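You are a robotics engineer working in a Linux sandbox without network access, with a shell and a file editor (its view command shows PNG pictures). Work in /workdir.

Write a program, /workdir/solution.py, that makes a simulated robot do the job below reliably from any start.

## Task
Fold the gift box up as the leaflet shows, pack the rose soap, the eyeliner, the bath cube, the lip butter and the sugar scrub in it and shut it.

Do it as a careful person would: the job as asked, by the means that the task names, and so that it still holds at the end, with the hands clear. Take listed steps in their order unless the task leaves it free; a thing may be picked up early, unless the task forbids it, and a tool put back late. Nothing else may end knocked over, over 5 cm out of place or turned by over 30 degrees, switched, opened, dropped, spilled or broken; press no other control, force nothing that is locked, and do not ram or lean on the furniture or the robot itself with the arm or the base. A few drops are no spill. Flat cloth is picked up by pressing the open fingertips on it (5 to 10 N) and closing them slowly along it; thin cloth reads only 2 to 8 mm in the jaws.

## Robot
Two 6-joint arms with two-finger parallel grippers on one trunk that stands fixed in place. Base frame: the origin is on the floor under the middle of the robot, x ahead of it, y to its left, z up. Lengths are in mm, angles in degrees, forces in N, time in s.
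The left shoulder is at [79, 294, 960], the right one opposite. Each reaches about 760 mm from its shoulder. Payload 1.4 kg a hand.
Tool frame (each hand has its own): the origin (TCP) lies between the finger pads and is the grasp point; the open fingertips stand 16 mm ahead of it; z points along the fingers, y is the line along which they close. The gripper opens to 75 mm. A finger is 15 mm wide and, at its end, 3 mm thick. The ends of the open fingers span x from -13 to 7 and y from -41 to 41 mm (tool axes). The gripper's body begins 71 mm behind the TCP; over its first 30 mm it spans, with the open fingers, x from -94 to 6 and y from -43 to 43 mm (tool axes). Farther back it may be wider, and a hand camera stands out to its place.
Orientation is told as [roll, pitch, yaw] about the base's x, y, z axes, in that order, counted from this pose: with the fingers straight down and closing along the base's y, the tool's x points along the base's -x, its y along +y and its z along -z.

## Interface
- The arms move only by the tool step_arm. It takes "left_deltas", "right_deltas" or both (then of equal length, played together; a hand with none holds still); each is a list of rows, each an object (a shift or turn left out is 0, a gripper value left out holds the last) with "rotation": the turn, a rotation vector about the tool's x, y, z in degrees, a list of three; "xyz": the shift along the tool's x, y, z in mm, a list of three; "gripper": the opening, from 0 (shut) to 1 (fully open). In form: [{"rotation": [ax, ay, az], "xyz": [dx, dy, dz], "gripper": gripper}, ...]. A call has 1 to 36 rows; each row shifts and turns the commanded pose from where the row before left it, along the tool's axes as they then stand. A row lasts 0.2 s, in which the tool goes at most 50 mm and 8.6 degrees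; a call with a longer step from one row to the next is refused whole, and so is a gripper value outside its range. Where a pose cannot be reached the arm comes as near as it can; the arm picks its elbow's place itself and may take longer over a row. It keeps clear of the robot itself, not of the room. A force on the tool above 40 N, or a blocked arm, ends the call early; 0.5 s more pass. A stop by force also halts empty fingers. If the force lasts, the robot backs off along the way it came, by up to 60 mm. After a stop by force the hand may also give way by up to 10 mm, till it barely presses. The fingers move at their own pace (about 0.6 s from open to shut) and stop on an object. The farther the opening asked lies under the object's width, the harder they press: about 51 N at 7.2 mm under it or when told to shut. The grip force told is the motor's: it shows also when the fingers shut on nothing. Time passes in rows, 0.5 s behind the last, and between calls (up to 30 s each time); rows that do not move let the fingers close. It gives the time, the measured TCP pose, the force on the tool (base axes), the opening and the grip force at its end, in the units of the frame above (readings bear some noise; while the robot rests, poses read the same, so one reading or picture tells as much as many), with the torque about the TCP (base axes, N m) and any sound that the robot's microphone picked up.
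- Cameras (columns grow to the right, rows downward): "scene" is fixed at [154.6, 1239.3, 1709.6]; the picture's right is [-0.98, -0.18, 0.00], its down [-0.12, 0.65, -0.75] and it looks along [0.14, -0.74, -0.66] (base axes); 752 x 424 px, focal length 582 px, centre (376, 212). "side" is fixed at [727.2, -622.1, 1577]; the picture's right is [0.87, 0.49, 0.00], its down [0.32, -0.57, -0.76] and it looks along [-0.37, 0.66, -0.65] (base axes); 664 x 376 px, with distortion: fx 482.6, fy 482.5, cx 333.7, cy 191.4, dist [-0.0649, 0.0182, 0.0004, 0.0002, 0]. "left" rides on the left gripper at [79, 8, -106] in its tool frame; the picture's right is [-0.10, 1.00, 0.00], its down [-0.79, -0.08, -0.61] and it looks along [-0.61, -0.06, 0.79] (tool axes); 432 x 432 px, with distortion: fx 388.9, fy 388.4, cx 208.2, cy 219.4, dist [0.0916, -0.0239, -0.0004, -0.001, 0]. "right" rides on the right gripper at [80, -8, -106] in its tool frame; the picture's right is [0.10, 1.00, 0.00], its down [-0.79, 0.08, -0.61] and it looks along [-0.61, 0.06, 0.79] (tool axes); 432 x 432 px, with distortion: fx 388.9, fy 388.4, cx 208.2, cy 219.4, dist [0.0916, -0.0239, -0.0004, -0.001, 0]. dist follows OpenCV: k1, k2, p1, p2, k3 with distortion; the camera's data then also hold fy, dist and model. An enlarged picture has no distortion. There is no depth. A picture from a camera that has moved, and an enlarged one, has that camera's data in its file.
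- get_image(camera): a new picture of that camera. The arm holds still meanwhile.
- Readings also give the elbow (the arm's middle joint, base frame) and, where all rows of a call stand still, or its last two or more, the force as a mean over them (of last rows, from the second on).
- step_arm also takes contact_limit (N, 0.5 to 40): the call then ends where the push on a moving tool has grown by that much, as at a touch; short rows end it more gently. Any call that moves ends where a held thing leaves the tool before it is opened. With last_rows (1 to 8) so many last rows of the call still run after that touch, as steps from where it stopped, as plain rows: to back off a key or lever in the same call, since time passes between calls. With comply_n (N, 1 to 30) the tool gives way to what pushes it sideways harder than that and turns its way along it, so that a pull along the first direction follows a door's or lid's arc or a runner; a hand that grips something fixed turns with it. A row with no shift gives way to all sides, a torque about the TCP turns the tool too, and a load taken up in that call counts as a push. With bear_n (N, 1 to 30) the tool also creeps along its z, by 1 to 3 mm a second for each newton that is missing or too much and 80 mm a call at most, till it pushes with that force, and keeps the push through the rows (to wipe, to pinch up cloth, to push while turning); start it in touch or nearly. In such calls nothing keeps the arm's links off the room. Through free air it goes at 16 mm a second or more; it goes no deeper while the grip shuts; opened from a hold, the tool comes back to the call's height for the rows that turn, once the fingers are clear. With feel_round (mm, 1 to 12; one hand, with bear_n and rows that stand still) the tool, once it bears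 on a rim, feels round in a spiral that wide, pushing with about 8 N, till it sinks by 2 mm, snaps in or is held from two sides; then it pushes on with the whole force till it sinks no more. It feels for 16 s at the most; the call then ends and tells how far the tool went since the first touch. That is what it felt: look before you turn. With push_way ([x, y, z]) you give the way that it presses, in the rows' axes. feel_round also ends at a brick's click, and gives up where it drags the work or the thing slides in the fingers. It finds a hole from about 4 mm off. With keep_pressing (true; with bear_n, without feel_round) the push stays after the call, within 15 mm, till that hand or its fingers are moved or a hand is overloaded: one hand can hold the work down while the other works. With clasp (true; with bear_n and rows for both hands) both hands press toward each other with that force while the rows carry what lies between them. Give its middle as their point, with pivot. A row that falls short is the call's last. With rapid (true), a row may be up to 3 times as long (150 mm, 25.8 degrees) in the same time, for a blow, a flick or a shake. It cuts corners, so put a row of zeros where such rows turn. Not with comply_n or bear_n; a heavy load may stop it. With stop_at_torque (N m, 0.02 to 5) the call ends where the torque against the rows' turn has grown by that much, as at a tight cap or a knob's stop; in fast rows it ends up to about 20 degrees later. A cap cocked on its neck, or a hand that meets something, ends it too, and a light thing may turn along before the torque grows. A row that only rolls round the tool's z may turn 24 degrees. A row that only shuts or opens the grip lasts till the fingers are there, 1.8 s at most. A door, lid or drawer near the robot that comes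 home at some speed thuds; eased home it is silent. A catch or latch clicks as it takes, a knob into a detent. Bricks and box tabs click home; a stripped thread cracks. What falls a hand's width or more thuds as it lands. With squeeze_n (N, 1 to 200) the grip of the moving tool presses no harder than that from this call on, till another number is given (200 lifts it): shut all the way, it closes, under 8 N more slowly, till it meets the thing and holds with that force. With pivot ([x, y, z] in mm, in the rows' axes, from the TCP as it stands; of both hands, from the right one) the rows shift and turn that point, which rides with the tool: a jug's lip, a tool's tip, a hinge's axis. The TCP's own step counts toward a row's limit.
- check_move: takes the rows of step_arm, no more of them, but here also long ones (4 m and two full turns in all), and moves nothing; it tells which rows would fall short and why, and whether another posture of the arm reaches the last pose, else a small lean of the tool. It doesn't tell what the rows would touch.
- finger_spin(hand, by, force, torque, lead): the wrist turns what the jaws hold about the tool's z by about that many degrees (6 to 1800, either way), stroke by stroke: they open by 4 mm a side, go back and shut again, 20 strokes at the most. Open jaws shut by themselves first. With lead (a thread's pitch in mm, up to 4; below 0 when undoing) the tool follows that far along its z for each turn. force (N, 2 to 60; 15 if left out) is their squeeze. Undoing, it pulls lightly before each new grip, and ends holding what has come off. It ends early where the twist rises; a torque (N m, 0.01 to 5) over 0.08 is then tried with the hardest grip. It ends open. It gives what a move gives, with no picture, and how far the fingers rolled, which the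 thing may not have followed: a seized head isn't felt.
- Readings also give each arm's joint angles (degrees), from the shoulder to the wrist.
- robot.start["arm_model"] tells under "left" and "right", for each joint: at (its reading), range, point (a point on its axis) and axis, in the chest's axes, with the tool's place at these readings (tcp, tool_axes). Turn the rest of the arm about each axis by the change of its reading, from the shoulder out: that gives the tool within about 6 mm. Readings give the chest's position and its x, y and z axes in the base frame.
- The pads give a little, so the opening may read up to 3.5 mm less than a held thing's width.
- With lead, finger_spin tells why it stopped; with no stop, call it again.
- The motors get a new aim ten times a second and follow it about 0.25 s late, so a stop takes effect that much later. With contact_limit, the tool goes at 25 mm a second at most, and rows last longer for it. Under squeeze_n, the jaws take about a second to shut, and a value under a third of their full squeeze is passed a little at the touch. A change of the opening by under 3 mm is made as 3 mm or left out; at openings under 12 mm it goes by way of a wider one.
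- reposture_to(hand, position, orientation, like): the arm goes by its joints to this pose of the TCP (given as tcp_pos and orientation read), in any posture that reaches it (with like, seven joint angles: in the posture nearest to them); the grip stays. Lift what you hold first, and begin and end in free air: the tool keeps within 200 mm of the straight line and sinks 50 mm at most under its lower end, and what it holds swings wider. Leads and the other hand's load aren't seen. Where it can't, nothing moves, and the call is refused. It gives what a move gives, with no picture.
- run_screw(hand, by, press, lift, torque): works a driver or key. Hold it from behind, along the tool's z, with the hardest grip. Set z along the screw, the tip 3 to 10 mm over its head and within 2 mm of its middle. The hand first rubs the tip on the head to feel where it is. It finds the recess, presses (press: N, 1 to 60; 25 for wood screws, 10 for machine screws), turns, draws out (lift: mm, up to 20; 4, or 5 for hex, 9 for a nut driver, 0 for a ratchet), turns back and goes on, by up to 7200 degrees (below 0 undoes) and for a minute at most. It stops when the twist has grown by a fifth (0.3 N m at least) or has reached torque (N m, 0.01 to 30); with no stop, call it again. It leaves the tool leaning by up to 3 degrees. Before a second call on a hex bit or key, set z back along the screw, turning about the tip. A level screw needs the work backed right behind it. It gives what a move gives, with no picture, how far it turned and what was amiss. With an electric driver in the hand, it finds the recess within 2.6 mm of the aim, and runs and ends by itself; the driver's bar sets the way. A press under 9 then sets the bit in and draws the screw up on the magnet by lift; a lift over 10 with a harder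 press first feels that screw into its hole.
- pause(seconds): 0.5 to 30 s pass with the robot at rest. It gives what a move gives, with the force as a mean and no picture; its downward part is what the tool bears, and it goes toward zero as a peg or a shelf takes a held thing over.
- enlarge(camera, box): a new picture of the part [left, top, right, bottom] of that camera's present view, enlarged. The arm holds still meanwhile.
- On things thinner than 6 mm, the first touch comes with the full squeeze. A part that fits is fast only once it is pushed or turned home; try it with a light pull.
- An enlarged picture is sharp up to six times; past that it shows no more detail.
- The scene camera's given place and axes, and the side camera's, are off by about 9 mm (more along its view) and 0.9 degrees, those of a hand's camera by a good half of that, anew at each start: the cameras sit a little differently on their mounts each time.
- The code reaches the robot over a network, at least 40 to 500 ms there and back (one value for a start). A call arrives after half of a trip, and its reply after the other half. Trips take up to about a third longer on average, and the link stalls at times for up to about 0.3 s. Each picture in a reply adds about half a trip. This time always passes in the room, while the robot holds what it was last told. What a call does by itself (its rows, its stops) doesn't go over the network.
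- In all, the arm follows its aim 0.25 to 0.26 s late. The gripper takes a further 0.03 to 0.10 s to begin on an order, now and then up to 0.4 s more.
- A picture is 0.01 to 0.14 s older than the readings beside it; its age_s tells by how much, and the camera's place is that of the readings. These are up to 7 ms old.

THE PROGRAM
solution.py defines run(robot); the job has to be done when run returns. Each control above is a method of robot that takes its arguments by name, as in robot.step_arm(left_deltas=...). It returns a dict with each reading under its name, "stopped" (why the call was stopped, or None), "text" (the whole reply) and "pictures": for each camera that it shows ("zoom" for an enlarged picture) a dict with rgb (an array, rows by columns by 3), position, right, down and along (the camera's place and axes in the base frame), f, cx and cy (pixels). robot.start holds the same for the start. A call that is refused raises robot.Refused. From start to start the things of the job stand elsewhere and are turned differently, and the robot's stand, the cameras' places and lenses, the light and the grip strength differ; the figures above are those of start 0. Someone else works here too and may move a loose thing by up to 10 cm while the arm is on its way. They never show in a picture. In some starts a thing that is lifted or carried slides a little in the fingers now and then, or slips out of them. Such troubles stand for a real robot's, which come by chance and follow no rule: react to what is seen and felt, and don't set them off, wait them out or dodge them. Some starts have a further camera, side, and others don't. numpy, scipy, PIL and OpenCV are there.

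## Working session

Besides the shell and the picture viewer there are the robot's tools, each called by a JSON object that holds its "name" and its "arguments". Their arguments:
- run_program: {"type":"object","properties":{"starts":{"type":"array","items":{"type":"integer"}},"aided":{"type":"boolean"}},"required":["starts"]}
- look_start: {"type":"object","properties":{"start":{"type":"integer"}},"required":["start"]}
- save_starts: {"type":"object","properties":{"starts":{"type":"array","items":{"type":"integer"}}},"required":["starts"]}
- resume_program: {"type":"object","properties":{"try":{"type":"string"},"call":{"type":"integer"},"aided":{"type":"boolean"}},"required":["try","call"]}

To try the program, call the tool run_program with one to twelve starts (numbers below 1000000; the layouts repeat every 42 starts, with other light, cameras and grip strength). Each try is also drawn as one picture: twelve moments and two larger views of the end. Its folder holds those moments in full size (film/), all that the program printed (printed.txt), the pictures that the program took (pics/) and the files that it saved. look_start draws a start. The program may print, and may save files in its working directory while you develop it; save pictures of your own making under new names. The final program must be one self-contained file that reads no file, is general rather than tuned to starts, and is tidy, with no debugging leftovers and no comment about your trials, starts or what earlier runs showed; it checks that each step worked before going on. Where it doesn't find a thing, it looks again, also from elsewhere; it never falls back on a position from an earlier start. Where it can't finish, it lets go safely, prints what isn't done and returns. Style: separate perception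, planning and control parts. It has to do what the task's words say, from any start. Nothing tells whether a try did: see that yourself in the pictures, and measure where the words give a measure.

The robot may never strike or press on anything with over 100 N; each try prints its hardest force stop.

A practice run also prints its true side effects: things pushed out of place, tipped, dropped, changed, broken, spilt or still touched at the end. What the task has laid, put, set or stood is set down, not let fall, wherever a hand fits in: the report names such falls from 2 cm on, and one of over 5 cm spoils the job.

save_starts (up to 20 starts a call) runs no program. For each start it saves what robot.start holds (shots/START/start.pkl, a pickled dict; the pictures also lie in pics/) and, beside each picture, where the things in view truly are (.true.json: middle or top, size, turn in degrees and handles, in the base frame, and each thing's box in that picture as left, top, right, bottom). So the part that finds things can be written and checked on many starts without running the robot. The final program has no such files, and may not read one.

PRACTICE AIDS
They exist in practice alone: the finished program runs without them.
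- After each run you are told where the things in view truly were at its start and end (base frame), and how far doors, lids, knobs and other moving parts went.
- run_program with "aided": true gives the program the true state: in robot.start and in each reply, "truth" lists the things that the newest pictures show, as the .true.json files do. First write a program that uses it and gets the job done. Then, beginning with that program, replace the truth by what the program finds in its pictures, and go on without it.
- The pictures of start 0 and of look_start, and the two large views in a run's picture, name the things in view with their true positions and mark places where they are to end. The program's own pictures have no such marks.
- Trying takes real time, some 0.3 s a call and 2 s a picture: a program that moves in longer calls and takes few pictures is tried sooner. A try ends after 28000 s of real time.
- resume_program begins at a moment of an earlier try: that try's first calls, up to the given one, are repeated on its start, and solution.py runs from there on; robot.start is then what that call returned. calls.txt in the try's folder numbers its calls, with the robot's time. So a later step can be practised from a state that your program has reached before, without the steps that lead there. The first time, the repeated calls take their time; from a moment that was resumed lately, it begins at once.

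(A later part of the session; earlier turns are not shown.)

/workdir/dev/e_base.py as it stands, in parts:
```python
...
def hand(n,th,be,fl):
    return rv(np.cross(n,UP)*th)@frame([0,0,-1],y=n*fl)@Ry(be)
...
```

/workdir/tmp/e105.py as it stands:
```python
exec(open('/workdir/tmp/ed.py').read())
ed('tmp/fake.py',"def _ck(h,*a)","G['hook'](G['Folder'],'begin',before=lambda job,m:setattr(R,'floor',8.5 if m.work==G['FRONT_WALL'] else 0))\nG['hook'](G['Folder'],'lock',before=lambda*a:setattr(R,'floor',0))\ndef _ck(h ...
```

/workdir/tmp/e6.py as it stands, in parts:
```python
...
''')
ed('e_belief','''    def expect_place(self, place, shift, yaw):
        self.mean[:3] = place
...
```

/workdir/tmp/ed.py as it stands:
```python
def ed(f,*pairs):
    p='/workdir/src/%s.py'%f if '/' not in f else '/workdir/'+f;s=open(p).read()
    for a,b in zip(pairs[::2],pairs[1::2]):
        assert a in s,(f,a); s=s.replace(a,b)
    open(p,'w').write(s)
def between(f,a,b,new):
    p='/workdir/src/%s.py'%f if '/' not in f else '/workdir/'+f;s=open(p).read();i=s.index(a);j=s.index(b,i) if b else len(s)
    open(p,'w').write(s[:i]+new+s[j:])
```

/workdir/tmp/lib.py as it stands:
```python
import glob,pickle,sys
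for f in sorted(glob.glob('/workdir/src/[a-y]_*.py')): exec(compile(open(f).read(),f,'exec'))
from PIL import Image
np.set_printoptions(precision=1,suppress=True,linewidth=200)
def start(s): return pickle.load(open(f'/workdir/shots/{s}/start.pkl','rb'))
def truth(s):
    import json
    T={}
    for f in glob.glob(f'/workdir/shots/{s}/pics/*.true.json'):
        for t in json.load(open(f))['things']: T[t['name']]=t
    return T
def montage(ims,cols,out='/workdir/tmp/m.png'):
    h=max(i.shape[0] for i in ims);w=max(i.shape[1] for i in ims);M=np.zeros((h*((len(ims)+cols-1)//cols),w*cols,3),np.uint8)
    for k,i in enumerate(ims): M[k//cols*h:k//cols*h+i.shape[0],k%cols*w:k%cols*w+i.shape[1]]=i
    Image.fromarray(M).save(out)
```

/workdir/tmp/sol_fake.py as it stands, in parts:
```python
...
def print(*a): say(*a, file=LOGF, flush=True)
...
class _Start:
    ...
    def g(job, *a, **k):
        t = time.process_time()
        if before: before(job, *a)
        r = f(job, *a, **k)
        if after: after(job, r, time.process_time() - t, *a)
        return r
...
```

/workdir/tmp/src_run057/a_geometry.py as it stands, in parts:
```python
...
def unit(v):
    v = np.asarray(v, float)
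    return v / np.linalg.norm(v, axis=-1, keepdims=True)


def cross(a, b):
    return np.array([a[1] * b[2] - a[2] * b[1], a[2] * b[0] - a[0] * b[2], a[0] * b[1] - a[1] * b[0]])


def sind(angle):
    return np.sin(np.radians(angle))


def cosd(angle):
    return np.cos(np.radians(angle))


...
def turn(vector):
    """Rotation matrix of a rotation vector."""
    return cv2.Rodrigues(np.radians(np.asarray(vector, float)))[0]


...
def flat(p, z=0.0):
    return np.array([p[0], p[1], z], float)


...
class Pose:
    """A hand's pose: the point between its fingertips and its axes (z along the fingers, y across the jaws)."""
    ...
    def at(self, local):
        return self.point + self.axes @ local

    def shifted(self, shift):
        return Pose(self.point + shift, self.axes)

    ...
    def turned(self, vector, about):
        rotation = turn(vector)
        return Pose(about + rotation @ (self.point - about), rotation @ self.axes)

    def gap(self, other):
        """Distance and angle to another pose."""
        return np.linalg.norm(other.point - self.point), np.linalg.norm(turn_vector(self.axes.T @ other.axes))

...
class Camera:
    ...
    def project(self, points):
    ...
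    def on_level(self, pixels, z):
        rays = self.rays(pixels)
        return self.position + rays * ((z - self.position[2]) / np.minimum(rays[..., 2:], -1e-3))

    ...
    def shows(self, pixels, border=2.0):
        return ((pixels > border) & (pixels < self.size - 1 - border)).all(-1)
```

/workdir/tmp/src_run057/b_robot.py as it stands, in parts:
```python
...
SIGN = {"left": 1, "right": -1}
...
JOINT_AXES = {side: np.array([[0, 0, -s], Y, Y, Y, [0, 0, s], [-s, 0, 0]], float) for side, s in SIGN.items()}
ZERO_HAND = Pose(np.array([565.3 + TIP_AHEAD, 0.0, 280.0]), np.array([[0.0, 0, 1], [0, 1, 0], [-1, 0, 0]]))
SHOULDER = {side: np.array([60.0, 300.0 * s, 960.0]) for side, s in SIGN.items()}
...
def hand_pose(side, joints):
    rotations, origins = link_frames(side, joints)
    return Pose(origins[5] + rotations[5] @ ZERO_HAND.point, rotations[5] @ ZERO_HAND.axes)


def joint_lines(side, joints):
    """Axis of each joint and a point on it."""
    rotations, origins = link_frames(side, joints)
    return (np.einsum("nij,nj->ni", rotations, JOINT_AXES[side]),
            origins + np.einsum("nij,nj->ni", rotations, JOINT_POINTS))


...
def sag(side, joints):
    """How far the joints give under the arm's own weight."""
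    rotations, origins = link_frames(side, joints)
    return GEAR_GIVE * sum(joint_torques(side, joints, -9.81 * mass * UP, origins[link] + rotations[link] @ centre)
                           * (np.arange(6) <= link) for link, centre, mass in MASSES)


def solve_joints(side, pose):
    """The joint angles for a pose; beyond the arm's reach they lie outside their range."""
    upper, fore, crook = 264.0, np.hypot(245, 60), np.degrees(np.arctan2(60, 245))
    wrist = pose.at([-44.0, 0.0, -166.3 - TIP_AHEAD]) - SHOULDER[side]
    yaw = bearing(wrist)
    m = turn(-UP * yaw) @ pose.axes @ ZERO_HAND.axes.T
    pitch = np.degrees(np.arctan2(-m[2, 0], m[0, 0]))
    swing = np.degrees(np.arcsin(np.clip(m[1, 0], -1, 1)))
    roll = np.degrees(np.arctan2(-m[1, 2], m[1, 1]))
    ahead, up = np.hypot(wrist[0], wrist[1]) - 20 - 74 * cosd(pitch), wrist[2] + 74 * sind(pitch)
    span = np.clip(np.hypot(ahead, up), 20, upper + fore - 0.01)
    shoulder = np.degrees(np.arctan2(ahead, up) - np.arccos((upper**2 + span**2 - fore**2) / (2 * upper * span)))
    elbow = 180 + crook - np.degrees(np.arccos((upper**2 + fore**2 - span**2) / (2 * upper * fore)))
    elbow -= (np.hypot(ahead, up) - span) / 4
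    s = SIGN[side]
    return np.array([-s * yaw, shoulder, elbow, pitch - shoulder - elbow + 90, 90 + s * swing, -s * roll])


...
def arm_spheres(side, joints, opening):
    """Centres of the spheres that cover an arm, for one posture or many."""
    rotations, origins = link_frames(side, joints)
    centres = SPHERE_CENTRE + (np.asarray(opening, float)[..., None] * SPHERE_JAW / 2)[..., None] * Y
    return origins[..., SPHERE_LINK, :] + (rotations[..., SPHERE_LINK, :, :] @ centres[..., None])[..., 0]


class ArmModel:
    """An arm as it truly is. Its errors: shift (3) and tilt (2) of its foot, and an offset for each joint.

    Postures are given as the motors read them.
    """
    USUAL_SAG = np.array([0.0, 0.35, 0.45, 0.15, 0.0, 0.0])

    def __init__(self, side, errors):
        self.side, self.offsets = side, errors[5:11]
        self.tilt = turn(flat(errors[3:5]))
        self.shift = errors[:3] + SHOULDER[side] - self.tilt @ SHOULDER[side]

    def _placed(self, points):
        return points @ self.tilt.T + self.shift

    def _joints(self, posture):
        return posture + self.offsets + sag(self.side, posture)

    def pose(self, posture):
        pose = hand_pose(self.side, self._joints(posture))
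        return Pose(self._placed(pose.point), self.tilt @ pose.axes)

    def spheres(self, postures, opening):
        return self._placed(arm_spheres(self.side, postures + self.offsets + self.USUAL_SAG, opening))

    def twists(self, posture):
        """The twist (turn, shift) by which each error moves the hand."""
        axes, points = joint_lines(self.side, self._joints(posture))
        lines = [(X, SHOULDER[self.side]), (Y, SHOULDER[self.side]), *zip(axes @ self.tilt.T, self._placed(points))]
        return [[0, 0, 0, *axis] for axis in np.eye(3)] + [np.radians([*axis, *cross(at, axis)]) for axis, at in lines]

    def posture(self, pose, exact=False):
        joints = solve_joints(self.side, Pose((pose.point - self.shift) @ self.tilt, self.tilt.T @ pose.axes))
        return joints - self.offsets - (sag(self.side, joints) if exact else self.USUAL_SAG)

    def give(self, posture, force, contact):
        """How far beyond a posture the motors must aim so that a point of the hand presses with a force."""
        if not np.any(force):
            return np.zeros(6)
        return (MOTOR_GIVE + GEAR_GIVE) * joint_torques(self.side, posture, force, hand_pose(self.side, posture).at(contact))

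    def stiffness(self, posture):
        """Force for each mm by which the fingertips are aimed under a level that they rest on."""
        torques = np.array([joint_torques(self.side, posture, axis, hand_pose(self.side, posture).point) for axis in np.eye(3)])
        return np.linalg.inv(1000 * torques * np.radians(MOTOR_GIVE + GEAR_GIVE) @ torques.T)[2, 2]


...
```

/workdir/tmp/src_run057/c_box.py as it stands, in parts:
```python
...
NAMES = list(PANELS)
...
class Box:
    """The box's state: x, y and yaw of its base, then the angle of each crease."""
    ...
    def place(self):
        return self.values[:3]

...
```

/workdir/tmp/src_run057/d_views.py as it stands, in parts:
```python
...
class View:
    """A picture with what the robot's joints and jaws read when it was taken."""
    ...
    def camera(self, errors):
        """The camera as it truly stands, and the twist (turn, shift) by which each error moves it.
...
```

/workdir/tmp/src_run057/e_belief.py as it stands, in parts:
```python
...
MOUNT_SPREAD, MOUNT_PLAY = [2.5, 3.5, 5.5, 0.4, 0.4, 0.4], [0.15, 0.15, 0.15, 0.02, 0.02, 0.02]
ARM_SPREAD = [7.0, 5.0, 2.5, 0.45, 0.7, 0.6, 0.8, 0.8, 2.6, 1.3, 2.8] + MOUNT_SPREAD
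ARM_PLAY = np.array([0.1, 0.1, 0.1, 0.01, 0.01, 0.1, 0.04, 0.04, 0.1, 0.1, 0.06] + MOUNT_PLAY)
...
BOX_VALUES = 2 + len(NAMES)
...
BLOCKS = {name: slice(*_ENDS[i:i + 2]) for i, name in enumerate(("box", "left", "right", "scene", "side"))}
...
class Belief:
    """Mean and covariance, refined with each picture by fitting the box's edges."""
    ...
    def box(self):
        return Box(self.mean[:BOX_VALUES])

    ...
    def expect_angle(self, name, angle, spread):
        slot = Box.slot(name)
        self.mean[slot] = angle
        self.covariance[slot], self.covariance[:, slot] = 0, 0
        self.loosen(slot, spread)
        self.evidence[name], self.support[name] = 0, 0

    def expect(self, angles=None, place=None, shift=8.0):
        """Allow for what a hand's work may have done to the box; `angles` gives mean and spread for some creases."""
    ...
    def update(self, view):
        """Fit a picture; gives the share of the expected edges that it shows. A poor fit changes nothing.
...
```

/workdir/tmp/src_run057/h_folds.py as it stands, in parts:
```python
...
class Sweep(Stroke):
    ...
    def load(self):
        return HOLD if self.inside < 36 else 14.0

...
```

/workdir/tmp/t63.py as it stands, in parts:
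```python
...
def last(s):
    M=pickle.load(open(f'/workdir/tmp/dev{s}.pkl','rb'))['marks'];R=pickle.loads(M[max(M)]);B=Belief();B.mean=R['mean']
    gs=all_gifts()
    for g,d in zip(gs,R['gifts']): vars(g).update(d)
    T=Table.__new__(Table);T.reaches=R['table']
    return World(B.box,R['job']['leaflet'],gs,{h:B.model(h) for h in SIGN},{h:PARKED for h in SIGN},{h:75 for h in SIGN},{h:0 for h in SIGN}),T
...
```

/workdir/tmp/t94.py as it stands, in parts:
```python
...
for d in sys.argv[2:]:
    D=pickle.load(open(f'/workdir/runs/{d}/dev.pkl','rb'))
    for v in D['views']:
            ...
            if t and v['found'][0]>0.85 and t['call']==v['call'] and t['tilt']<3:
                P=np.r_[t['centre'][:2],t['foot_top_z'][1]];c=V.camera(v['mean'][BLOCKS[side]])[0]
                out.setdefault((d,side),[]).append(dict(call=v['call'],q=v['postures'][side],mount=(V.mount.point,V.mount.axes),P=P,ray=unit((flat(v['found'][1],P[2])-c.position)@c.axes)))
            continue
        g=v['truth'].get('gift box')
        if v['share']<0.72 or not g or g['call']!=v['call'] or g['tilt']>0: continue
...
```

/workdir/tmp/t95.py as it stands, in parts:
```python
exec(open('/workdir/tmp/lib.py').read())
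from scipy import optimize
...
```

```bash
cd /workdir
cat tmp/ed.py; grep -n "\.tilt\b\|\.shift\b\|_placed\|crook\|USUAL_SAG" src/*.py tmp/fake.py | grep -v "^src/b_robot"; cat src/g_paths.py
```

```text
def ed(f,*pairs):
    p='/workdir/src/%s.py'%f if '/' not in f else '/workdir/'+f;s=open(p).read()
    for a,b in zip(pairs[::2],pairs[1::2]):
        assert a in s,(f,a); s=s.replace(a,b)
    open(p,'w').write(s)
def between(f,a,b,new):
    p='/workdir/src/%s.py'%f if '/' not in f else '/workdir/'+f;s=open(p).read();i=s.index(a);j=s.index(b,i) if b else len(s)
    open(p,'w').write(s[:i]+new+s[j:])
src/j_lid.py:199:        height = 4 + 6 * cosd(self.lean) + 7 * abs(sind(self.lean)) + self.width / 2 * abs(sind(self.tilt))
src/j_lid.py:201:        return Step(Pose.placing([0, 0, -6], point, hand_axes(across, self.tilt, self.lean)), opening)
src/j_lid.py:225:            cost = 0.5 * (abs(grip.lean) + grip.width + grip.offset - min(room, 10)) + abs(grip.skew) + 2 * abs(grip.tilt)


# ======================================================================================
# Planning: free space
# ======================================================================================

NO_FORCE = np.zeros(3)
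JOINT_COST = np.array([1.0, 1.0, 0.9, 0.6, 0.5, 0.3])
PARKED = np.array([-65.0, -5.0, 100.0, 70.0, 90.0, 0.0])


@dataclass(frozen=True, eq=False)
class Step:
    """A point on a hand's way: its true pose, its opening, and the force that a point of it presses with."""
    pose: Pose
    opening: float
    force: np.ndarray = field(default_factory=NO_FORCE.copy)
    contact: np.ndarray = field(default_factory=NO_FORCE.copy)

    def shifted(self, shift):
        return replace(self, pose=self.pose.shifted(shift))

    def pressing(self, force):
        return replace(self, force=force)

    def toward(self, other, share):
        return Step(self.pose.toward(other.pose, share), *[(1 - share) * getattr(self, name) + share * getattr(other, name)
                                                           for name in ("opening", "force", "contact")])

    def line(self, other, count):
        return [self.toward(other, (i + 1) / count) for i in range(count)]


@dataclass(frozen=True, eq=False)
class Plan:
    """Moves, one after the other or side by side, and what they cost; none if the work can't be done."""
    cost: float = np.inf
    moves: tuple = ()


def finger_lead(axes, toward, depth):
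    """How far the shut fingers, at a depth behind their end, stand ahead of that end in a direction."""
    way = toward @ axes
    return depth * (0.84 * max(-way[0], 0) + 0.16 * abs(way[1]) - way[2])


def fingertip_at(point, axes, toward, force=0.0):
    """The step at which the shut fingers, pushing toward a direction, touch a point."""
    contact = np.clip(30 * toward @ axes, [-7, -2.5, 0], [7, 2.5, 0])
    return Step(Pose.placing(contact, point, axes), 0.0, force * toward, contact)


def between_arms(centres, others):
    """Distance of spheres' centres to the spheres of the other arm, beyond a margin."""
    return (spatial.distance.cdist(centres.reshape(-1, 3), others) - RADII).min(1).reshape(centres.shape[:-1]) - 22


@dataclass(frozen=True, eq=False)
class World:
    """What the arms have to keep clear of."""
    box: Box
    leaflet: np.ndarray
    gifts: list
    models: dict
    postures: dict
    openings: dict
    doubts: dict
    table: Table = None

    def with_arm(self, side, posture, opening):
        return replace(self, postures={**self.postures, side: posture}, openings={**self.openings, side: opening})

    def alone(self, side):
        return self.with_arm(OTHER[side], None, 0)

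    def without(self, *gifts):
        return replace(self, gifts=[gift for gift in self.gifts if gift not in gifts])

    def beyond_things(self, point):
        return min(self.box.distances(point[None]).min(), beyond_leaflet(point, self.leaflet) - 20,
                   *[gift.distance(point) for gift in self.gifts])

    def rooms(self, side, postures, opening, work=None):
        """The room between an arm and each panel or other thing, beyond the margins: things x postures.

        `work` names the panels that the fingers of a working hand may touch; they may touch the table, too.
        """
        postures, free = np.atleast_2d(postures), work is None
        centres = self.models[side].spheres(postures, opening)
        radii = RADII + self.doubts[side]
        panels = np.full((len(NAMES), *centres.shape[:2]), 100.0)
        low = centres[..., 2] - radii < self.box.corners()[:, 2].max() + 60
        touched = np.outer(np.isin(NAMES, work or ()), np.broadcast_to(FINGERS, low.shape)[low])
        panels[:, low] = np.where(touched, 100, self.box.distances(centres[low]))
        room = [*panels - (10 if free else 2), centres[..., 2] - TABLE_Z - (28 if free else np.where(FINGERS, -np.inf, 5)),
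                beyond_leaflet(centres, self.leaflet) - 20, np.where(UPPER_ARM, np.inf, beyond_trunk(centres) - 5)]
        room += [gift.distance(centres) - (10 if free else 3) for gift in self.gifts]
        if self.postures[OTHER[side]] is not None:
            other = self.models[OTHER[side]].spheres(self.postures[OTHER[side]], self.openings[OTHER[side]])
            room.append(between_arms(centres, other))
        own = np.linalg.norm(centres[:, HAND, None] - centres[:, None, UPPER_ARM], axis=-1) - RADII[HAND, None] - RADII[UPPER_ARM]
        return np.vstack([(room - radii).min(2), own.min((1, 2)) - 15, 2 * (joint_room(postures) - 3)])

    def clearance(self, side, postures, opening, work=None):
        return self.rooms(side, postures, opening, work).min(0)

    def room(self, side, steps, work=None):
        """The least room on a hand's way; negative if it can't be gone, or if it bears down where the table may end."""
        model, openings, postures = self.models[side], [step.opening for step in steps], []
        for step in steps:
            postures.append(model.posture(step.pose))
            if joint_room(postures[-1]) < 3:
                return 2 * (joint_room(postures[-1]) - 3)
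        aims = np.array([posture + model.give(posture, step.force, step.contact) for posture, step in zip(postures, steps)])
        trunk = beyond_trunk(arm_spheres(side, aims, openings)[:, ~UPPER_ARM]) - RADII[~UPPER_ARM]
        return min(self.clearance(side, postures, openings, work).min(), trunk.min() - 10, 2 * joint_room(aims).min() - 2,
                   *[32 - self.table.beyond(step.pose.at(step.contact)) for step in steps if step.force[2] < -8])

    def spheres(self, side, steps):
        model = self.models[side]
        return model.spheres(np.array([model.posture(step.pose) for step in steps]), [step.opening for step in steps])

    def effort(self, side, posture):
        """How far an arm has to turn its joints to get to a posture."""
        return np.abs((posture - self.postures[side]) * JOINT_COST).max()

    def posture(self, side, step):
        return self.models[side].posture(step.pose)

    def stiffness(self, side, step):
        return self.models[side].stiffness(self.posture(side, step))

    def route(self, side, goal, opening):
        """Postures that lead an arm to a goal through free space, or None. Near its ends it may be as close to a thing as they are."""
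        start, random = self.postures[side], np.random.default_rng(0)
        ends = np.array([start, goal])
        tight = np.minimum(self.rooms(side, ends, opening) - 1, 0)[:, None]

        def free_part(a, b):
            way = np.linspace(a, b, int(np.abs((b - a) * JOINT_COST).max() / 2) + 2)[1:]
            allowed = np.minimum((tight + 0.5 * np.abs((way[:, None] - ends) * JOINT_COST).max(-1)).min(2), 0)
            blocked = np.flatnonzero((self.rooms(side, way, opening) < allowed).any(0))
            return (way[max(blocked[0] - 2, 0)] if blocked[0] > 1 else None, False) if len(blocked) else (b, True)

        def extend(tree, target):
            branch = min(tree, key=lambda path: np.linalg.norm((path[-1] - target) * JOINT_COST))
            end, whole = free_part(branch[-1], target)
            if end is not None:
                tree.append(branch + [end])
            return end is not None, whole

        trees = [[start]], [[goal]]
        path = [start, goal] if free_part(start, goal)[1] else None
        for attempt in range(400):
            if path:
                break
            grown, met = trees[attempt % 2], trees[1 - attempt % 2]
            target = grown[0][0] + random.normal([0, -12, -6, 8, 0, 0], 6 + attempt / 6)
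            if extend(grown, np.clip(target, JOINT_LOW + 4, JOINT_HIGH - 4))[0] and extend(met, grown[-1][-1])[1]:
                path = trees[0][-1] + trees[1][-1][-2::-1]
        while path and (skips := [i for i in range(1, len(path) - 1) if free_part(path[i - 1], path[i + 1])[1]]):
            del path[skips[0]]
        return path and path[1:]


def lookouts(world, side, targets, distances, random, count=40):
    """Free postures from which a hand's camera sees one of some points, from within a range of distances."""
    postures = []
    for _ in range(15 * count):
        axes = turn([*random.uniform(-45, 45, 2), 0]) @ hand_axes(heading(random.uniform(0, 360)))
        sight = axes @ LENS_ALONG[side]
        if sight[2] < -0.55:
            eye = targets[random.integers(len(targets))] - sight * random.uniform(*distances)
            postures.append(world.models[side].posture(Pose.placing(LENS[side], eye, axes)))
    postures = np.array(postures)[joint_room(np.array(postures)) > 8]
    return postures[world.clearance(side, postures, JAWS) > 8][:count] if len(postures) else postures
```

```bash
cd /workdir && cat > tmp/e1.py <<'E'
exec(open('/workdir/tmp/ed.py').read())
ed('b_robot','''    upper, fore, crook = 264.0, np.hypot(245, 60), np.degrees(np.arctan2(60, 245))
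''','''    upper, fore = 264.0, np.hypot(245, 60)
''','180 + crook -','180 + CROOK -',
'''ZERO_HAND = Pose(''','''CROOK = np.degrees(np.arctan2(60, 245))  # the elbow's angle in a stretched arm
ZERO_HAND = Pose(''')
between('b_robot','class ArmModel:','    def give(','''class ArmModel:
    """An arm as it truly is. Its errors: shift (3) and tilt (2) of its foot, and an offset for each joint.

    A nearly stretched arm shows only a share of its foot's error. Postures are given as the motors read them.
    """
    USUAL_SAG = np.array([0.0, 0.35, 0.45, 0.15, 0.0, 0.0])

    def __init__(self, side, errors):
        self.side, self.shift, self.tilt, self.offsets = side, errors[:3].copy(), flat(errors[3:5]), errors[5:11].copy()

    def _joints(self, posture):
        return posture + self.offsets + sag(self.side, posture)

    def _stretch(self, joints, way=1):
        """How far the foot is shifted along the arm, and the most of that which shows."""
        yaw, bend = -SIGN[self.side] * joints[..., 0], (joints[..., 2] - CROOK) / 2
        slope, (x, y, z) = joints[..., 1] + bend, self.shift
        along = (x * cosd(yaw) + y * sind(yaw)) * sind(slope) + z * cosd(slope)
        return along, 38.7 * sind(np.maximum(bend - 2.15 * way * np.sign(along), 1))

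    def _share(self, joints, way=1):
        along, most = self._stretch(joints, way)
        return most / np.maximum(np.abs(along), most)

    def _placed(self, pose, share):
        return pose.turned(share * self.tilt, SHOULDER[self.side]).shifted(share * self.shift)

    def pose(self, posture):
        joints = self._joints(posture)
        return self._placed(hand_pose(self.side, joints), self._share(joints))

    def spheres(self, postures, opening):
        joints = postures + self.offsets + self.USUAL_SAG
        centres = arm_spheres(self.side, joints, opening)
        moves = self.shift + (centres - SHOULDER[self.side]) @ (turn(self.tilt) - np.eye(3)).T
        return centres + self._share(joints)[..., None, None] * moves

    def twists(self, posture):
        """The twist (turn, shift) by which each error moves the hand."""
        joints = self._joints(posture)
        (axes, points), (along, most) = joint_lines(self.side, joints), self._stretch(joints)
        reach = unit(points[3] - points[1])
        shifts = np.eye(3) - np.outer(reach, reach) * np.interp(abs(along) - most, (-6, 6), (0, 1))
        lines = [(X, SHOULDER[self.side]), (Y, SHOULDER[self.side]), *zip(axes, points + self.shift)]
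        twists = [[0, 0, 0, *shift] for shift in shifts] + [np.radians([*axis, *cross(at, axis)]) for axis, at in lines]
        return [*self._share(joints) * np.array(twists[:5]), *twists[5:]]

    def posture(self, pose, exact=False):
        joints = solve_joints(self.side, self._placed(pose, -1))
        if joints[2] > 0 and self._share(joints) < 1:
            joints = solve_joints(self.side, self._placed(pose, -self._share(solve_joints(self.side, pose), -1)))
        return joints - self.offsets - (sag(self.side, joints) if exact else self.USUAL_SAG)

''')
ed('e_belief','ARM_SPREAD = [7.0, 5.0,','ARM_SPREAD = [10.0, 5.0,')
E
python3 tmp/e1.py
cat > tmp/t96.py <<'E'
# sequential replay of calibration; SRC env picks the source dir
import os
exec(open('/workdir/tmp/lib.py').read().replace('/workdir/src',os.environ.get('SRC','/workdir/src')))
for d in sys.argv[1:]:
    D=pickle.load(open(f'/workdir/runs/{d}/dev.pkl','rb'));b=Belief();off=np.zeros(2);G=[];O=[];last=None;S=[]
    Belief._search_angles=lambda self,view,camera,box:box
    W=[v for v in D['views'] if 'gift' not in v]
    for v in D['views']:
        side=v['name'];V=View(side,dict(v['meta'],rgb=cv2.imdecode(v['png'],1)),v['postures'],v['openings'])
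        if 'gift' in v:
            t=v['truth'].get(v['gift'])
            if side in SIGN and t and v['found'][0]>0.85 and t['call']==v['call'] and t['tilt']<3:
                z=t['foot_top_z'][1];c=V.camera(v['mean'][BLOCKS[side]])[0]
                G.append(np.r_[v['postures'][side][2],b.camera(V).on_level(c.project(flat(v['found'][1],z)),z)[:2]-t['centre'][:2]-off])
            continue
        if last is None: b.mean[:3]=v['mean'][:3]
        elif v['group']!=last['group'] and v['group']:
            fin=[w for w in W if w['group']==v['group']][-1]['after'];b.expect(place=fin[:3]+b.mean[:3]-last['after'][:3],shift=8)
            for n in NAMES[1:]:
                if abs(Box(fin[:BOX_VALUES])[n]-b.box[n])>1.5: b.expect_angle(n,Box(fin[:BOX_VALUES])[n],3)
        S.append(b.update(V));last=v;g=v['truth'].get('gift box')
        if g and g['call']==v['call'] and side in SIGN and S[-1]>.6: off=b.box.place[:2]-g['centre'][:2];O.append(off)
    G=np.array(G);O=np.array(O);n=np.linalg.norm(G[:,1:],axis=1)
    print(d,'gift rms %.1f max %.1f'%(np.sqrt(np.mean(n**2)),n.max()),'off',O[9],O[len(O)//2],O[-1],'jumps rms %.1f max %.1f'%(np.sqrt(np.mean(np.diff(O[9:],axis=0)**2)*2),np.abs(np.diff(O[9:],axis=0)).max()),'share %.3f'%np.mean(S),flush=True)
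E
python3 - <<'E'
exec(open('/workdir/tmp/lib.py').read())
r=np.random.default_rng(0);worst=[]
for i in range(600):
    m=ArmModel('right',r.normal(0,ARM_SPREAD)*1.2);q=np.array([r.uniform(-20,70),60,r.uniform(26,70),40,90+r.uniform(-30,30),10])
    P=m.pose(q);q2=m.posture(P,True);worst.append((P.gap(m.pose(q2))[0],abs(q2-q).max(),np.linalg.norm(m.spheres(q,0)[-21:-19].mean(0)-P.at([0,2,-3]))))
print(np.percentile(worst,(50,90,99,100),axis=0))
E
R="057_start66 057_start67 057_start69 057_start73 057_start60 057_start62 057_start64 057_start72"
(SRC=/workdir/tmp/src_run057 python3 tmp/t96.py $R > tmp/o1.txt & python3 tmp/t96.py $R > tmp/o2.txt; wait); cat tmp/o1.txt; echo; cat tmp/o2.txt
```

```text
[[0.3 0.1 4.8]
 [0.6 0.2 6.1]
 [1.  0.8 6.5]
 [2.2 1.3 6.6]]
057_start66 gift rms 11.8 max 20.9 off [-8.9  2.5] [-7.6  1.5] [-7.6  0.3] jumps rms 0.6 max 1.3 share 0.936
057_start67 gift rms 5.0 max 13.3 off [-10.6  -1.8] [-7.8 -2.3] [-8.1 -2.6] jumps rms 0.7 max 1.6 share 0.925
057_start69 gift rms 7.5 max 15.9 off [-7.9 -2.5] [-7.5 -3.5] [-8.4 -3.2] jumps rms 0.9 max 3.1 share 0.878
057_start73 gift rms 3.1 max 8.1 off [-15.6  -0.4] [-14.8   0.1] [-13.5  -0.8] jumps rms 0.7 max 1.8 share 0.921
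057_start60 gift rms 2.7 max 4.5 off [-6.2 -2.5] [-5.1 -3.1] [-5.6 -3.9] jumps rms 0.6 max 1.2 share 0.903
057_start62 gift rms 1.9 max 2.8 off [3.2 0.5] [ 3.1 -1.8] [ 2.7 -0.9] jumps rms 0.6 max 1.6 share 0.918
057_start64 gift rms 3.3 max 6.2 off [5.3 8.2] [7.6 8.1] [9.9 6.9] jumps rms 0.6 max 1.5 share 0.925
057_start72 gift rms 4.4 max 6.1 off [-4.2  3.6] [-3.   1.5] [-3.3  0.7] jumps rms 1.0 max 3.7 share 0.921

057_start66 gift rms 7.5 max 13.9 off [-8.4  2.3] [-4.2  0.1] [-2.3  0.7] jumps rms 0.7 max 3.0 share 0.944
057_start67 gift rms 5.0 max 13.3 off [-10.1  -1.8] [-5.9 -2. ] [-5.8 -2.3] jumps rms 0.7 max 1.6 share 0.925
057_start69 gift rms 3.3 max 6.0 off [-8.4 -2. ] [-1.7  0.5] [-0.7  1.1] jumps rms 1.3 max 5.5 share 0.879
057_start73 gift rms 3.1 max 8.2 off [-15.8   0.8] [-15.4   0.5] [-13.4  -0.2] jumps rms 0.7 max 1.8 share 0.921
057_start60 gift rms 2.4 max 4.2 off [-7.  -2.1] [-4.4 -2.7] [-4.7 -3.5] jumps rms 0.6 max 2.3 share 0.903
057_start62 gift rms 1.7 max 2.3 off [1.5 0.1] [ 4.6 -3.7] [ 3.9 -2.2] jumps rms 0.8 max 3.8 share 0.918
057_start64 gift rms 3.2 max 6.0 off [4.1 7.9] [7.2 8. ] [9.8 6.8] jumps rms 0.6 max 1.6 share 0.925
057_start72 gift rms 4.3 max 6.1 off [-5.6  3.5] [-4.9  0.9] [-5.5 -0.1] jumps rms 1.0 max 3.6 share 0.921
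```

```bash
cd /workdir && sed -e "s/G.append(np.r_\[v\['postures'\]\[side\]\[2\],/G.append(np.r_[v['postures'][side][2].round()+1000*v['call'],/" tmp/t96.py > tmp/t97.py && cat >> tmp/t97.py <<'E'
    print(G[np.argsort(-n)[:6]],b.mean[BLOCKS['right']],np.sqrt(np.diag(b.covariance))[BLOCKS['right']])
E
(python3 tmp/t97.py 057_start66 057_start72 & python3 tmp/t97.py 057_start67 057_start73; wait); grep -n "sight #64[0-5]\|sight #67[2-6]" runs/057_start67/log.txt
```

```text
057_start67 gift rms 5.0 max 13.3 off [-10.1  -1.8] [-5.9 -2. ] [-5.8 -2.3] jumps rms 0.7 max 1.6 share 0.925
057_start66 gift rms 7.5 max 13.9 off [-8.4  2.3] [-4.2  0.1] [-2.3  0.7] jumps rms 0.7 max 3.0 share 0.944
[[643041.       9.2     -9.7]
 [ 37047.       7.9     -6.6]
 [674042.       6.3     -6.7]
 [235044.       2.9     -3.5]
 [612080.       0.9     -4.2]
 [ 34060.       3.8      0.8]] [ 7.6 -4.9 -1.  -0.1 -0.7 -1.2  0.4 -0.8  4.1 -2.3  1.4  8.9 -4.4 -3.7 -0.1 -0.1 -0.4] [6.1 3.2 1.4 0.2 0.2 0.3 0.3 0.2 0.2 0.1 0.3 0.6 0.3 0.6 0.1 0.2 0.2]
057_start73 gift rms 3.1 max 8.2 off [-15.8   0.8] [-15.4   0.5] [-13.4  -0.2] jumps rms 0.7 max 1.8 share 0.921
[[647027.       8.2     -0.9]
 [285034.       5.2     -2. ]
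 [612058.      -3.       2.6]
 [ 41091.       3.6      0.6]
 [ 58149.       2.6      2.3]
 [ 35118.       3.1     -1.3]] [-3.3 -2.4 -0.6 -0.  -0.9 -0.2  0.3 -0.2  2.  -1.4 -1.5 -0.3  3.1 -7.8  0.4  0.3  0.1] [4.  2.7 1.1 0.2 0.2 0.3 0.3 0.2 0.2 0.1 0.3 0.5 0.3 0.6 0.1 0.1 0.2]
[[673035.      13.3      3.8]
 [591035.      13.6      1. ]
 [620036.      13.2      3.1]
 [624036.      13.4      1.4]
 [587035.      13.2      2. ]
 [677037.      12.9      2.2]] [23.9  3.1 -0.4 -0.1 -1.  -0.3  0.   0.7  4.1 -0.7 -4.  -0.4  3.6 -1.2 -0.5 -0.3 -0.3] [0.9 1.1 0.9 0.1 0.1 0.2 0.1 0.2 0.2 0.1 0.2 0.4 0.3 0.4 0.1 0.1 0.2]
057_start72 gift rms 4.3 max 6.1 off [-5.6  3.5] [-4.9  0.9] [-5.5 -0.1] jumps rms 1.0 max 3.6 share 0.921
[[719066.       2.7     -5.5]
 [678106.       4.6     -3.4]
 [660078.       3.8     -4. ]
 [693129.       4.      -3.8]
 [705126.       3.8     -3.4]
 [ 44149.       4.6     -1.9]] [-4.6 -0.7 -1.   0.  -0.8  0.4 -0.1 -0.4 -0.5  1.   3.   2.5 -1.5 -0.6 -0.2  0.1  0. ] [5.7 3.2 1.3 0.1 0.1 0.3 0.2 0.2 0.2 0.1 0.3 0.5 0.4 0.7 0.1 0.2 0.2]
504:  sight #641 right lb 1.20 [346  85   0] err [1 0 0] tilt 0 z743
506:  sight #643 right ss 1.20 [ 591 -162    0] err [ 8 -9  0] tilt 0 z740
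520:  sight #672 right eye 1.12 [ 584 -146    6] err [-1 -1 -1] tilt 0 z740
522:  sight #674 right eye 1.08 [ 591 -151    8] err [ 5 -6  0] tilt 0 z740
```

```bash
cd /workdir && sed -i "s/z=t\['foot_top_z'\]\[1\];c=V.camera(v\['mean'\]\[BLOCKS\[side\]\])\[0\]/z=t['foot_top_z'][1];sh=getattr(ArmModel,'_share',None);ArmModel._share=(lambda *a:1) if d<'058' else sh;c=V.camera(v['mean'][BLOCKS[side]])[0];ArmModel._share=sh/" tmp/t96.py
(python3 tmp/t96.py 057_start66 057_start67 057_start69 057_start73 050_start43 > tmp/o1.txt & python3 tmp/t96.py 057_start60 057_start62 057_start64 057_start72 053_start50 > tmp/o2.txt; wait); cat tmp/o1.txt tmp/o2.txt
```

```text
057_start66 gift rms 3.3 max 5.2 off [-8.4  2.3] [-4.2  0.1] [-2.3  0.7] jumps rms 0.7 max 3.0 share 0.944
057_start67 gift rms 5.0 max 13.3 off [-10.1  -1.8] [-5.9 -2. ] [-5.8 -2.3] jumps rms 0.7 max 1.6 share 0.925
057_start69 gift rms 2.6 max 6.0 off [-8.4 -2. ] [-1.7  0.5] [-0.7  1.1] jumps rms 1.3 max 5.5 share 0.879
057_start73 gift rms 3.1 max 8.2 off [-15.8   0.8] [-15.4   0.5] [-13.4  -0.2] jumps rms 0.7 max 1.8 share 0.921
050_start43 gift rms 3.9 max 6.7 off [-8.6  7. ] [-2.7  4.6] [-1.6  4.6] jumps rms 0.9 max 2.6 share 0.858
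057_start60 gift rms 2.4 max 4.2 off [-7.  -2.1] [-4.4 -2.7] [-4.7 -3.5] jumps rms 0.6 max 2.3 share 0.903
057_start62 gift rms 1.7 max 2.3 off [1.5 0.1] [ 4.6 -3.7] [ 3.9 -2.2] jumps rms 0.8 max 3.8 share 0.918
057_start64 gift rms 3.2 max 6.0 off [4.1 7.9] [7.2 8. ] [9.8 6.8] jumps rms 0.6 max 1.6 share 0.925
057_start72 gift rms 4.3 max 6.1 off [-5.6  3.5] [-4.9  0.9] [-5.5 -0.1] jumps rms 1.0 max 3.6 share 0.921
053_start50 gift rms 2.4 max 3.6 off [-7.6 -5.1] [-8. -6.] [-8.7 -4.4] jumps rms 0.6 max 2.7 share 0.903
```

```bash
cd /workdir && python3 - <<'E'
exec(open('/workdir/tmp/ed.py').read())
ed('b_robot','''        reach = unit(points[3] - points[1])
        shifts = np.eye(3) - np.outer(reach, reach) * np.interp(abs(along) - most, (-6, 6), (0, 1))
''','''        reach, likely_hidden = unit(points[3] - points[1]), sum(1 / (1 + np.exp((most + way * along) / 4)) for way in (-1, 1))
        shifts = np.eye(3) - likely_hidden * np.outer(reach, reach)
''')
E
(python3 tmp/t96.py 057_start66 057_start67 057_start69 057_start73 050_start43 > tmp/o1.txt & python3 tmp/t96.py 057_start60 057_start62 057_start64 057_start72 053_start50 > tmp/o2.txt; wait); cat tmp/o1.txt tmp/o2.txt; sed -n 150,429p src/j_lid.py
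```

```text
057_start66 gift rms 3.3 max 5.2 off [-8.5  2.4] [-3.5  0.6] [-2.3  0.8] jumps rms 0.7 max 3.2 share 0.944
057_start67 gift rms 4.9 max 12.1 off [-5.6  7.3] [-1.9  4.8] [-2.3  3.8] jumps rms 0.7 max 1.6 share 0.926
057_start69 gift rms 2.6 max 6.1 off [-7.5 -1.7] [-1.4  0.5] [-0.2  1. ] jumps rms 1.2 max 4.5 share 0.879
057_start73 gift rms 3.0 max 7.6 off [-14.8   1.6] [-11.    1.1] [-6.1 -0.2] jumps rms 0.8 max 1.8 share 0.921
050_start43 gift rms 3.8 max 6.3 off [-8.4  7.4] [1.7 1.4] [1.4 1.7] jumps rms 1.2 max 5.6 share 0.857
057_start60 gift rms 2.1 max 3.6 off [-2.5  4.7] [-1.1  4.4] [-1.   3.1] jumps rms 0.6 max 1.4 share 0.903
057_start62 gift rms 1.8 max 2.4 off [1.9 0.1] [ 4.7 -3.7] [ 5.7 -0.3] jumps rms 0.8 max 2.7 share 0.918
057_start64 gift rms 4.6 max 10.5 off [5.2 9. ] [10.2 10.6] [26.8  7.9] jumps rms 1.5 max 7.9 share 0.925
057_start72 gift rms 4.2 max 6.1 off [-4.2  4. ] [-1.4 -1.4] [-2.4 -2.5] jumps rms 1.1 max 3.5 share 0.921
053_start50 gift rms 2.2 max 3.7 off [-5.6 -4. ] [-5.5 -5. ] [-1.3 -4.3] jumps rms 0.8 max 3.7 share 0.902
    later = packing_cost(standing)
    for planner, state in ((plan_shut, standing), (plan_back, lifted)):
        if later == np.inf or (later := later + planner(state).cost) == np.inf:
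            return Plan()
    plan = plan_pair(world, floor_holds(box), lid_lifts(box, "left"))
    return Plan(plan.cost + later, plan.moves)


# ======================================================================================
# Planning: the gifts
# ======================================================================================

BEDS = {"rose soap": (-28, 36), "eyeliner": (0, -48), "bath cube": (34, 36), "lip butter": (-30, -11), "sugar scrub": (29, -10)}
LOW_CARRY, HIGH_CARRY = 30.0, 72.0
# Kinds of holds: their leans, skews and tilts, and whether they take the near end.
PLAIN = (0, 15, -15, 30, -30, 42, -45), (0,), (0,), (False,)
AWKWARD = range(-45, 46, 9), (0, 10, -10, 20, -20, 32, -32), (0, 14, -14), (False,)
REMOTE = (36, 42, 46, -36, -42, -46), *AWKWARD[1:3], (True,)


@dataclass(frozen=True, eq=False)
class Grip:
    """A hand's hold on a gift: the bearing of the jaws in the gift's axes, and the hand's lean and tilt.

    Jaws that come askew turn the gift as they close. A gift at the end of the arm's reach is taken by its `near_end`.
    """
    side: str
    gift: Gift
    across: float
    lean: float
    skew: float
    tilt: float
    near_end: bool

    @property
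    def width(self):
        return self.gift.size[0 if self.across % 180 == 0 else 1]

    @property
    def offset(self):
        return self.near_end * (4 if self.gift.round else (sum(self.gift.size[:2]) - self.width) * 0.4)

    @property
    def place(self):
        return self.gift.place + [0, 0, self.skew]

    def step(self, place, level, opening=0.0):
        """Where the hand is when the gift lies at a place."""
        across = heading(place[2] + self.across)
        height = 4 + 6 * cosd(self.lean) + 7 * abs(sind(self.lean)) + self.width / 2 * abs(sind(self.tilt))
        point = flat(place, level + height) + np.sign(self.lean) * self.offset * cross(UP, across)
        return Step(Pose.placing([0, 0, -6], point, hand_axes(across, self.tilt, self.lean)), opening)

    def around(self, gap):
        width = self.width if self.gift.round else (self.width + 20 * abs(sind(self.skew))) / cosd(self.skew)
        return self.step(self.place, self.gift.level, min(width + 2 * gap, JAWS))

    @property
    def lookout(self):
        """The step at which the open hand points at the gift from above the box's walls."""
        pose = self.around(0).pose
        return Step(pose.backed(-45 / pose.axes[2, 2]).shifted(UP * 12), JAWS)


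def grips(world, gift, kind=PLAIN):
    """The holds of a kind that can be taken on a gift where it lies, each with its cost."""
    found = []
    bearings = range(0, 360, 30) if gift.round else (90, 270, 0, 180) if gift.size[0] < 62 else (90, 270)
    for side, *choice in itertools.product(SIGN, bearings, *kind):
        grip = Grip(side, gift, *choice)
        if abs(grip.skew) > (10 if gift.round else 72 - grip.width):
            continue
        step = grip.around(9)
        room = world.without(gift).alone(side).room(side, [step, step.shifted(UP * 35), grip.lookout], ("base",))
        if room > 0:
            cost = 0.5 * (abs(grip.lean) + grip.width + grip.offset - min(room, 10)) + abs(grip.skew) + 2 * abs(grip.tilt)
            found.append((cost + 0.03 * world.effort(side, world.posture(side, step)), grip))
    return sorted(found, key=lambda pair: pair[0])


def carry_way(world, grip, place, level):
    """Steps that take a gift low over the table, and over the wall of the box where they must, to a place; or None."""
    gift, box, radius = grip.gift, world.box, grip.gift.radius
    start, goal = np.r_[grip.place, gift.level], np.r_[place, level]
    middle = (start + goal)[:2] / 2
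    for via in (middle, box.at(0, -160)[:2], middle - [80, 0], middle - [160, 60]):
        legs = np.linalg.norm([via - start[:2], goal[:2] - via], axis=1)
        count = int(max(legs.sum() / 18, abs(goal[2] - start[2]) / 7)) + 3
        way = np.linspace(start, goal, count)
        for axis in (0, 1):
            way[:, axis] = np.interp(np.linspace(0, legs.sum(), count), (0, legs[0], legs.sum()), (start[axis], via[axis], goal[axis]))
        centres = np.c_[way[:, :2], np.full(count, TABLE_Z + LOW_CARRY + 10)]
        way[:, 3] = TABLE_Z + np.interp(box.distances(centres).min(0) - radius, (30, 75), (HIGH_CARRY, LOW_CARRY))
        centres[:, 2] = way[:, 3] + radius
        if min(beyond_leaflet(centres - UP * radius, world.leaflet).min() - 15, box.distances(centres).min() - 4) < radius:
            continue
        way = np.r_[np.linspace(start, way[0], 4)[1:-1], way, np.linspace(way[-1], goal, 5)[1:]]
        steps = [grip.step(point[:3], point[3], grip.width) for point in way]
        if world.room(grip.side, steps[::-2], ("base",)) > 0:
            return [replace(step, opening=0) for step in steps]
    return None


def best_carry(world, holds, goals, level):
    """The best of some holds and the way on which it takes its gift to one of some places (x, y, yaw, cost), or None."""
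    options = []
    for cost, grip in holds:
        free = world.without(grip.gift).alone(grip.side)
        for *place, extra in goals:
            for turned in wrap(place[2] - grip.place[2]) + np.array([0, -360, 360]):
                if abs(turned) < 200:
                    options.append((cost + extra + 0.03 * abs(turned), grip, free, np.r_[place[:2], grip.place[2] + turned]))
    best, best_cost = None, np.inf
    for cost, grip, free, place in sorted(options, key=lambda option: option[0])[::len(options) // 15000 + 1]:
        if cost - 12 >= best_cost:
            break
        released = grip.step(place, level, grip.width + 8)
        room = free.room(grip.side, [released, released.shifted(UP * HOVER)], ("base",))
        if room > 0 and cost - 2 * min(room, 6) < best_cost and (steps := carry_way(free, grip, place, level)):
            best, best_cost = (grip, place, steps), cost - 2 * min(room, 6)
    return best


def plan_carry(world, gift, goals, level, kinds=(PLAIN, AWKWARD, REMOTE)):
    """The hold on a gift, the place it goes to and the steps that take it there; or None."""
    return next(filter(None, (best_carry(world, grips(world, gift, kind), goals, level) for kind in kinds)), None)


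def beds(box, gift):
    """Places for a gift in the box, with their costs."""
    skews = {turned: 0 if gift.round else abs(wrap(turned, gift.period)) for turned in range(0, 360, 15)}
    return [(*box.at(*BEDS[gift.name])[:2], box.place[2] + turned, 0.4 * skew)
            for turned, skew in skews.items() if (gift.size[0] - gift.size[1]) * sind(skew) < 11]


def bedded(box, gift, tolerance):
    return gift.set_down and np.linalg.norm(box.local(gift.middle)[:2] - BEDS[gift.name]) < tolerance


def packing_cost(world):
    """How far the right hand has to lean to reach the farthest bed."""
    gift = next(gift for gift in all_gifts() if BEDS[gift.name] == max(BEDS.values()))
    gift.found(np.array(beds(world.box, gift)[0][:3]) + [6, 6, 0], FLOOR_Z)
    holds = grips(world, gift, ((24, 33, 42, -24, -33, -42), (0, 30, -30), *PLAIN[2:]))
    return min((0.8 * (abs(grip.lean) - 24) for _, grip in holds if grip.side == "right"), default=np.inf)


# ======================================================================================
# Planning: where to work
# ======================================================================================

HOME = np.array([395.0, 135.0, 0.0])  # where both arms reach the box well
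HANDY = np.array([420.0, -150.0])  # where the right arm can take any hold on a gift
SIDES = ("left side", "right side")
EARS = ("left back ear", "right back ear", "right front ear", "left front ear")
WINGS = ("left wing", "right wing")
MOVING_COST = 14.0


def slide(box, place):
    """The box on its way to a place."""
    count = int(max(np.linalg.norm((place - box.place)[:2]) / 14, abs(place[2] - box.place[2]) / 3)) + 2
    return [box.moved(between) for between in np.linspace(box.place, place, count)]


def pulls(boxes, side):
    """Ways to slide the box by a side wall that stands."""
    moves = []
    for name, v, lean, flip in itertools.product(SIDES, (0, 35, -35), (0, 15, -15, 30, -30), (1, -1)):
        if boxes[0][name] > 60:
            sign = PANELS[name].outward[0]
            steps = [Step(Pose(box.on(name, sign * 104, v), hand_axes(sign * box.axes[:, 0], box[name] - 90, lean, flip)), 0) for box in boxes]
            steps[0] = replace(steps[0], opening=30)
            moves.append(Move(side, steps[0].shifted(UP * 55), steps, (name,), 0.05 * abs(v - 20) + 0.3 * abs(lean), boxes))
    return moves


def drags(boxes, side):
    """Ways to slide the flat blank with the open fingertips; it follows best if they bear on its middle."""
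    moves, lying = [], tuple(name for name in NAMES if boxes[0].corners([name])[:, 2].max() < FLOOR_Z + 2)
    for u, v, yaw, lean in itertools.product((0, -40, 40, -80), (60, 20, 110), range(0, 360, 30), (0, 15, -15, 30)):
        contact = np.array([7.0 * np.sign(lean), 0, 0])
        poses = [Pose.placing(contact, box.at(u, v, CARD), box.axes @ hand_axes(heading(yaw), 0, lean)) for box in boxes]
        pull = (poses[-1].point - poses[0].point) / max(np.linalg.norm(poses[-1].point - poses[0].point), 15)
        steps = [Step(pose, JAWS, 12 * (0.4 * pull - UP), contact) for pose in poses]
        moves.append(Move(side, Step(poses[0], JAWS).shifted(UP * HOVER), steps, lying, 0.2 * np.hypot(u, v - 60) + 0.4 * abs(lean), boxes))
    return moves


def plan_slide(world, place):
    boxes = slide(world.box, place)
    return plan_one(world.alone("left"), pulls(boxes, "left") or drags(boxes, "left"))


def beyond_work(points, boxes, spheres=()):
    """Distance of sets of points to some states of the box, as seen from above, and to the spheres of arms at work."""
    listed = points.reshape(-1, 3)
    distances = [box.distances(listed * [1, 1, 0] + UP * (TABLE_Z + height)).min(0) for box in boxes for height in (2, 20)]
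    for centres in spheres:
        low = centres[:, 2] - RADII < TABLE_Z + 70
        distances.append((spatial.distance.cdist(listed, centres[low]) - RADII[low]).min(1, initial=np.inf))
    return np.min(distances, 0).reshape(points.shape[:-1]).min(-1)


def in_the_way(gifts, boxes, spheres=()):
    return [gift for gift in gifts if gift.level == TABLE_Z and beyond_work(gift.top(gift.place), boxes, spheres) < 12]


def best_place(world, planner, fixed):
    """The place for the box at which some work is best done, if it is worth moving for, and the plan for that work there.

    Gifts other than the `fixed` ones count as a cost only, since they can be set aside.
    """
    box, bare = world.box, replace(world, gifts=fixed)
    chosen, best_plan = None, planner(bare)
    best_cost, hoped = best_plan.cost, 28.0
    places = grid(HOME, (100, 180, 20), (20, 45, 10))
    extras = (MOVING_COST + (0 if max(box[name] for name in SIDES) > 60 else 25)
              + np.linalg.norm((places - HOME) * [0.12, 0.06, 0.35], axis=1))
    gap = min(beyond_leaflet(box.carry(EDGE_PANEL, EDGE_POINT), world.leaflet).min() - 2, 15)
    for extra, place in sorted(zip(extras, places), key=lambda pair: pair[0]):
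        if extra + 0.8 * min(best_plan.cost, hoped) >= best_cost:
            break
        boxes = [box.moved(between) for between in np.linspace(box.place, place, 6)[1:]]
        overhang = world.table.beyond(boxes[-1].corners(["base"])).max()
        if (overhang > 60 or in_the_way(fixed, boxes)
                or min(beyond_leaflet(b.carry(EDGE_PANEL, EDGE_POINT), world.leaflet).min() for b in boxes) < gap):
            continue
        extra += 6 * len(in_the_way(world.gifts, boxes)) + max(overhang - 30, 0)
        plan, hoped = planner(replace(bare, box=boxes[-1])), hoped + 0.7
        if extra + plan.cost < best_cost:
            nearby = max(planner(replace(bare, box=box.moved(place + shift * X))).cost for shift in (-6, 6))
            cost = extra + plan.cost + np.clip(nearby - plan.cost, 0, 15)
            if cost < best_cost and plan_slide(bare, place).moves:
                chosen, best_plan, best_cost = place, plan, cost
    return chosen, best_plan


def aside_places(world, gift, boxes, spheres):
    """Free places for a gift, with their costs: best is well clear of all later work, and easy to reach."""
    places = grid((440, -130, gift.place[2]), (240, 300, 0 if gift.round else gift.period / 3), (20, 20, gift.period / 3))
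    reach = np.linalg.norm((places - SHOULDER["right"])[:, :2], axis=1)
    known = (world.table.beyond(places) < 12) & (reach < 650)
    places, reach = places[known], reach[known]
    tops = gift.top(places)
    gaps = np.min([other.distance(tops).min(1) for other in world.without(gift).gifts], 0)
    room = np.minimum(beyond_work(tops, boxes[::-3] + boxes[:1], spheres), beyond_leaflet(tops, world.leaflet).min(1) - 10)
    later = beyond_work(tops, [Box.blank(*HOME), Box.blank(*HOME - 60 * Y)])
    shortfalls = np.maximum([70 - later, 45 - gaps, 35 - room, reach - 520, 290 - places[:, 0], world.table.beyond(places) + 10], 0)
    costs = [0.3, 0.4, 0.6, 0.1, 0.3, 0.3] @ shortfalls + 0.03 * np.linalg.norm(places - gift.place, axis=1)
    free = [(*places[i], costs[i]) for i in np.argsort(costs) if room[i] > 19 and gaps[i] > 15]
    return free[:60] + free[60::len(free) // 100 + 1]


def next_aside(world, gifts, boxes, spheres):
    """One of some gifts that can be set aside, or else a neighbour that hems one in, and the places for it; or None."""
    neighbours = [other for other in world.without(*gifts).gifts for gift in gifts
                  if gift.distance(other.middle) < 110 and len(grips(world.without(other), gift)) > 2 * len(grips(world, gift))]
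    for gift in gifts + neighbours:
        places = [place for place in aside_places(world, gift, boxes, spheres) if np.linalg.norm(place[:2] - gift.place[:2]) > 15]
        if plan_carry(world, gift, places, TABLE_Z):
            return gift, places, TABLE_Z
    return None


def halts(world, gift):
    """Places from which a gift can be taken to its bed; failing those, places where it is easier to reach."""
    places = aside_places(world, gift, [world.box], ())
    yield [place for place in places[::2] if plan_carry(
        world.without(gift), replace(gift, place=np.array(place[:3])), beds(world.box, gift), FLOOR_Z, [PLAIN])]
    distances = np.linalg.norm([place[:2] - HANDY for place in [gift.place] + places], axis=1)
    yield [(*place[:3], distance / 2) for place, distance in zip(places, distances[1:]) if distance < distances[0] - 30]


def next_to_pack(world, gifts):
    """Which of some gifts to carry next, where, and at what level: to its bed, or to where it can be gripped for that."""
    errands = itertools.chain(((gift, beds(world.box, gift), FLOOR_Z) for gift in gifts),
                              ((gift, places, TABLE_Z) for gift in gifts if gift.level == TABLE_Z for places in halts(world, gift)))
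    rounds = zip(([PLAIN], [AWKWARD, REMOTE]), itertools.tee(errands))
    return next((errand for kinds, listed in rounds for errand in listed if plan_carry(world, *errand, kinds)), None)
```

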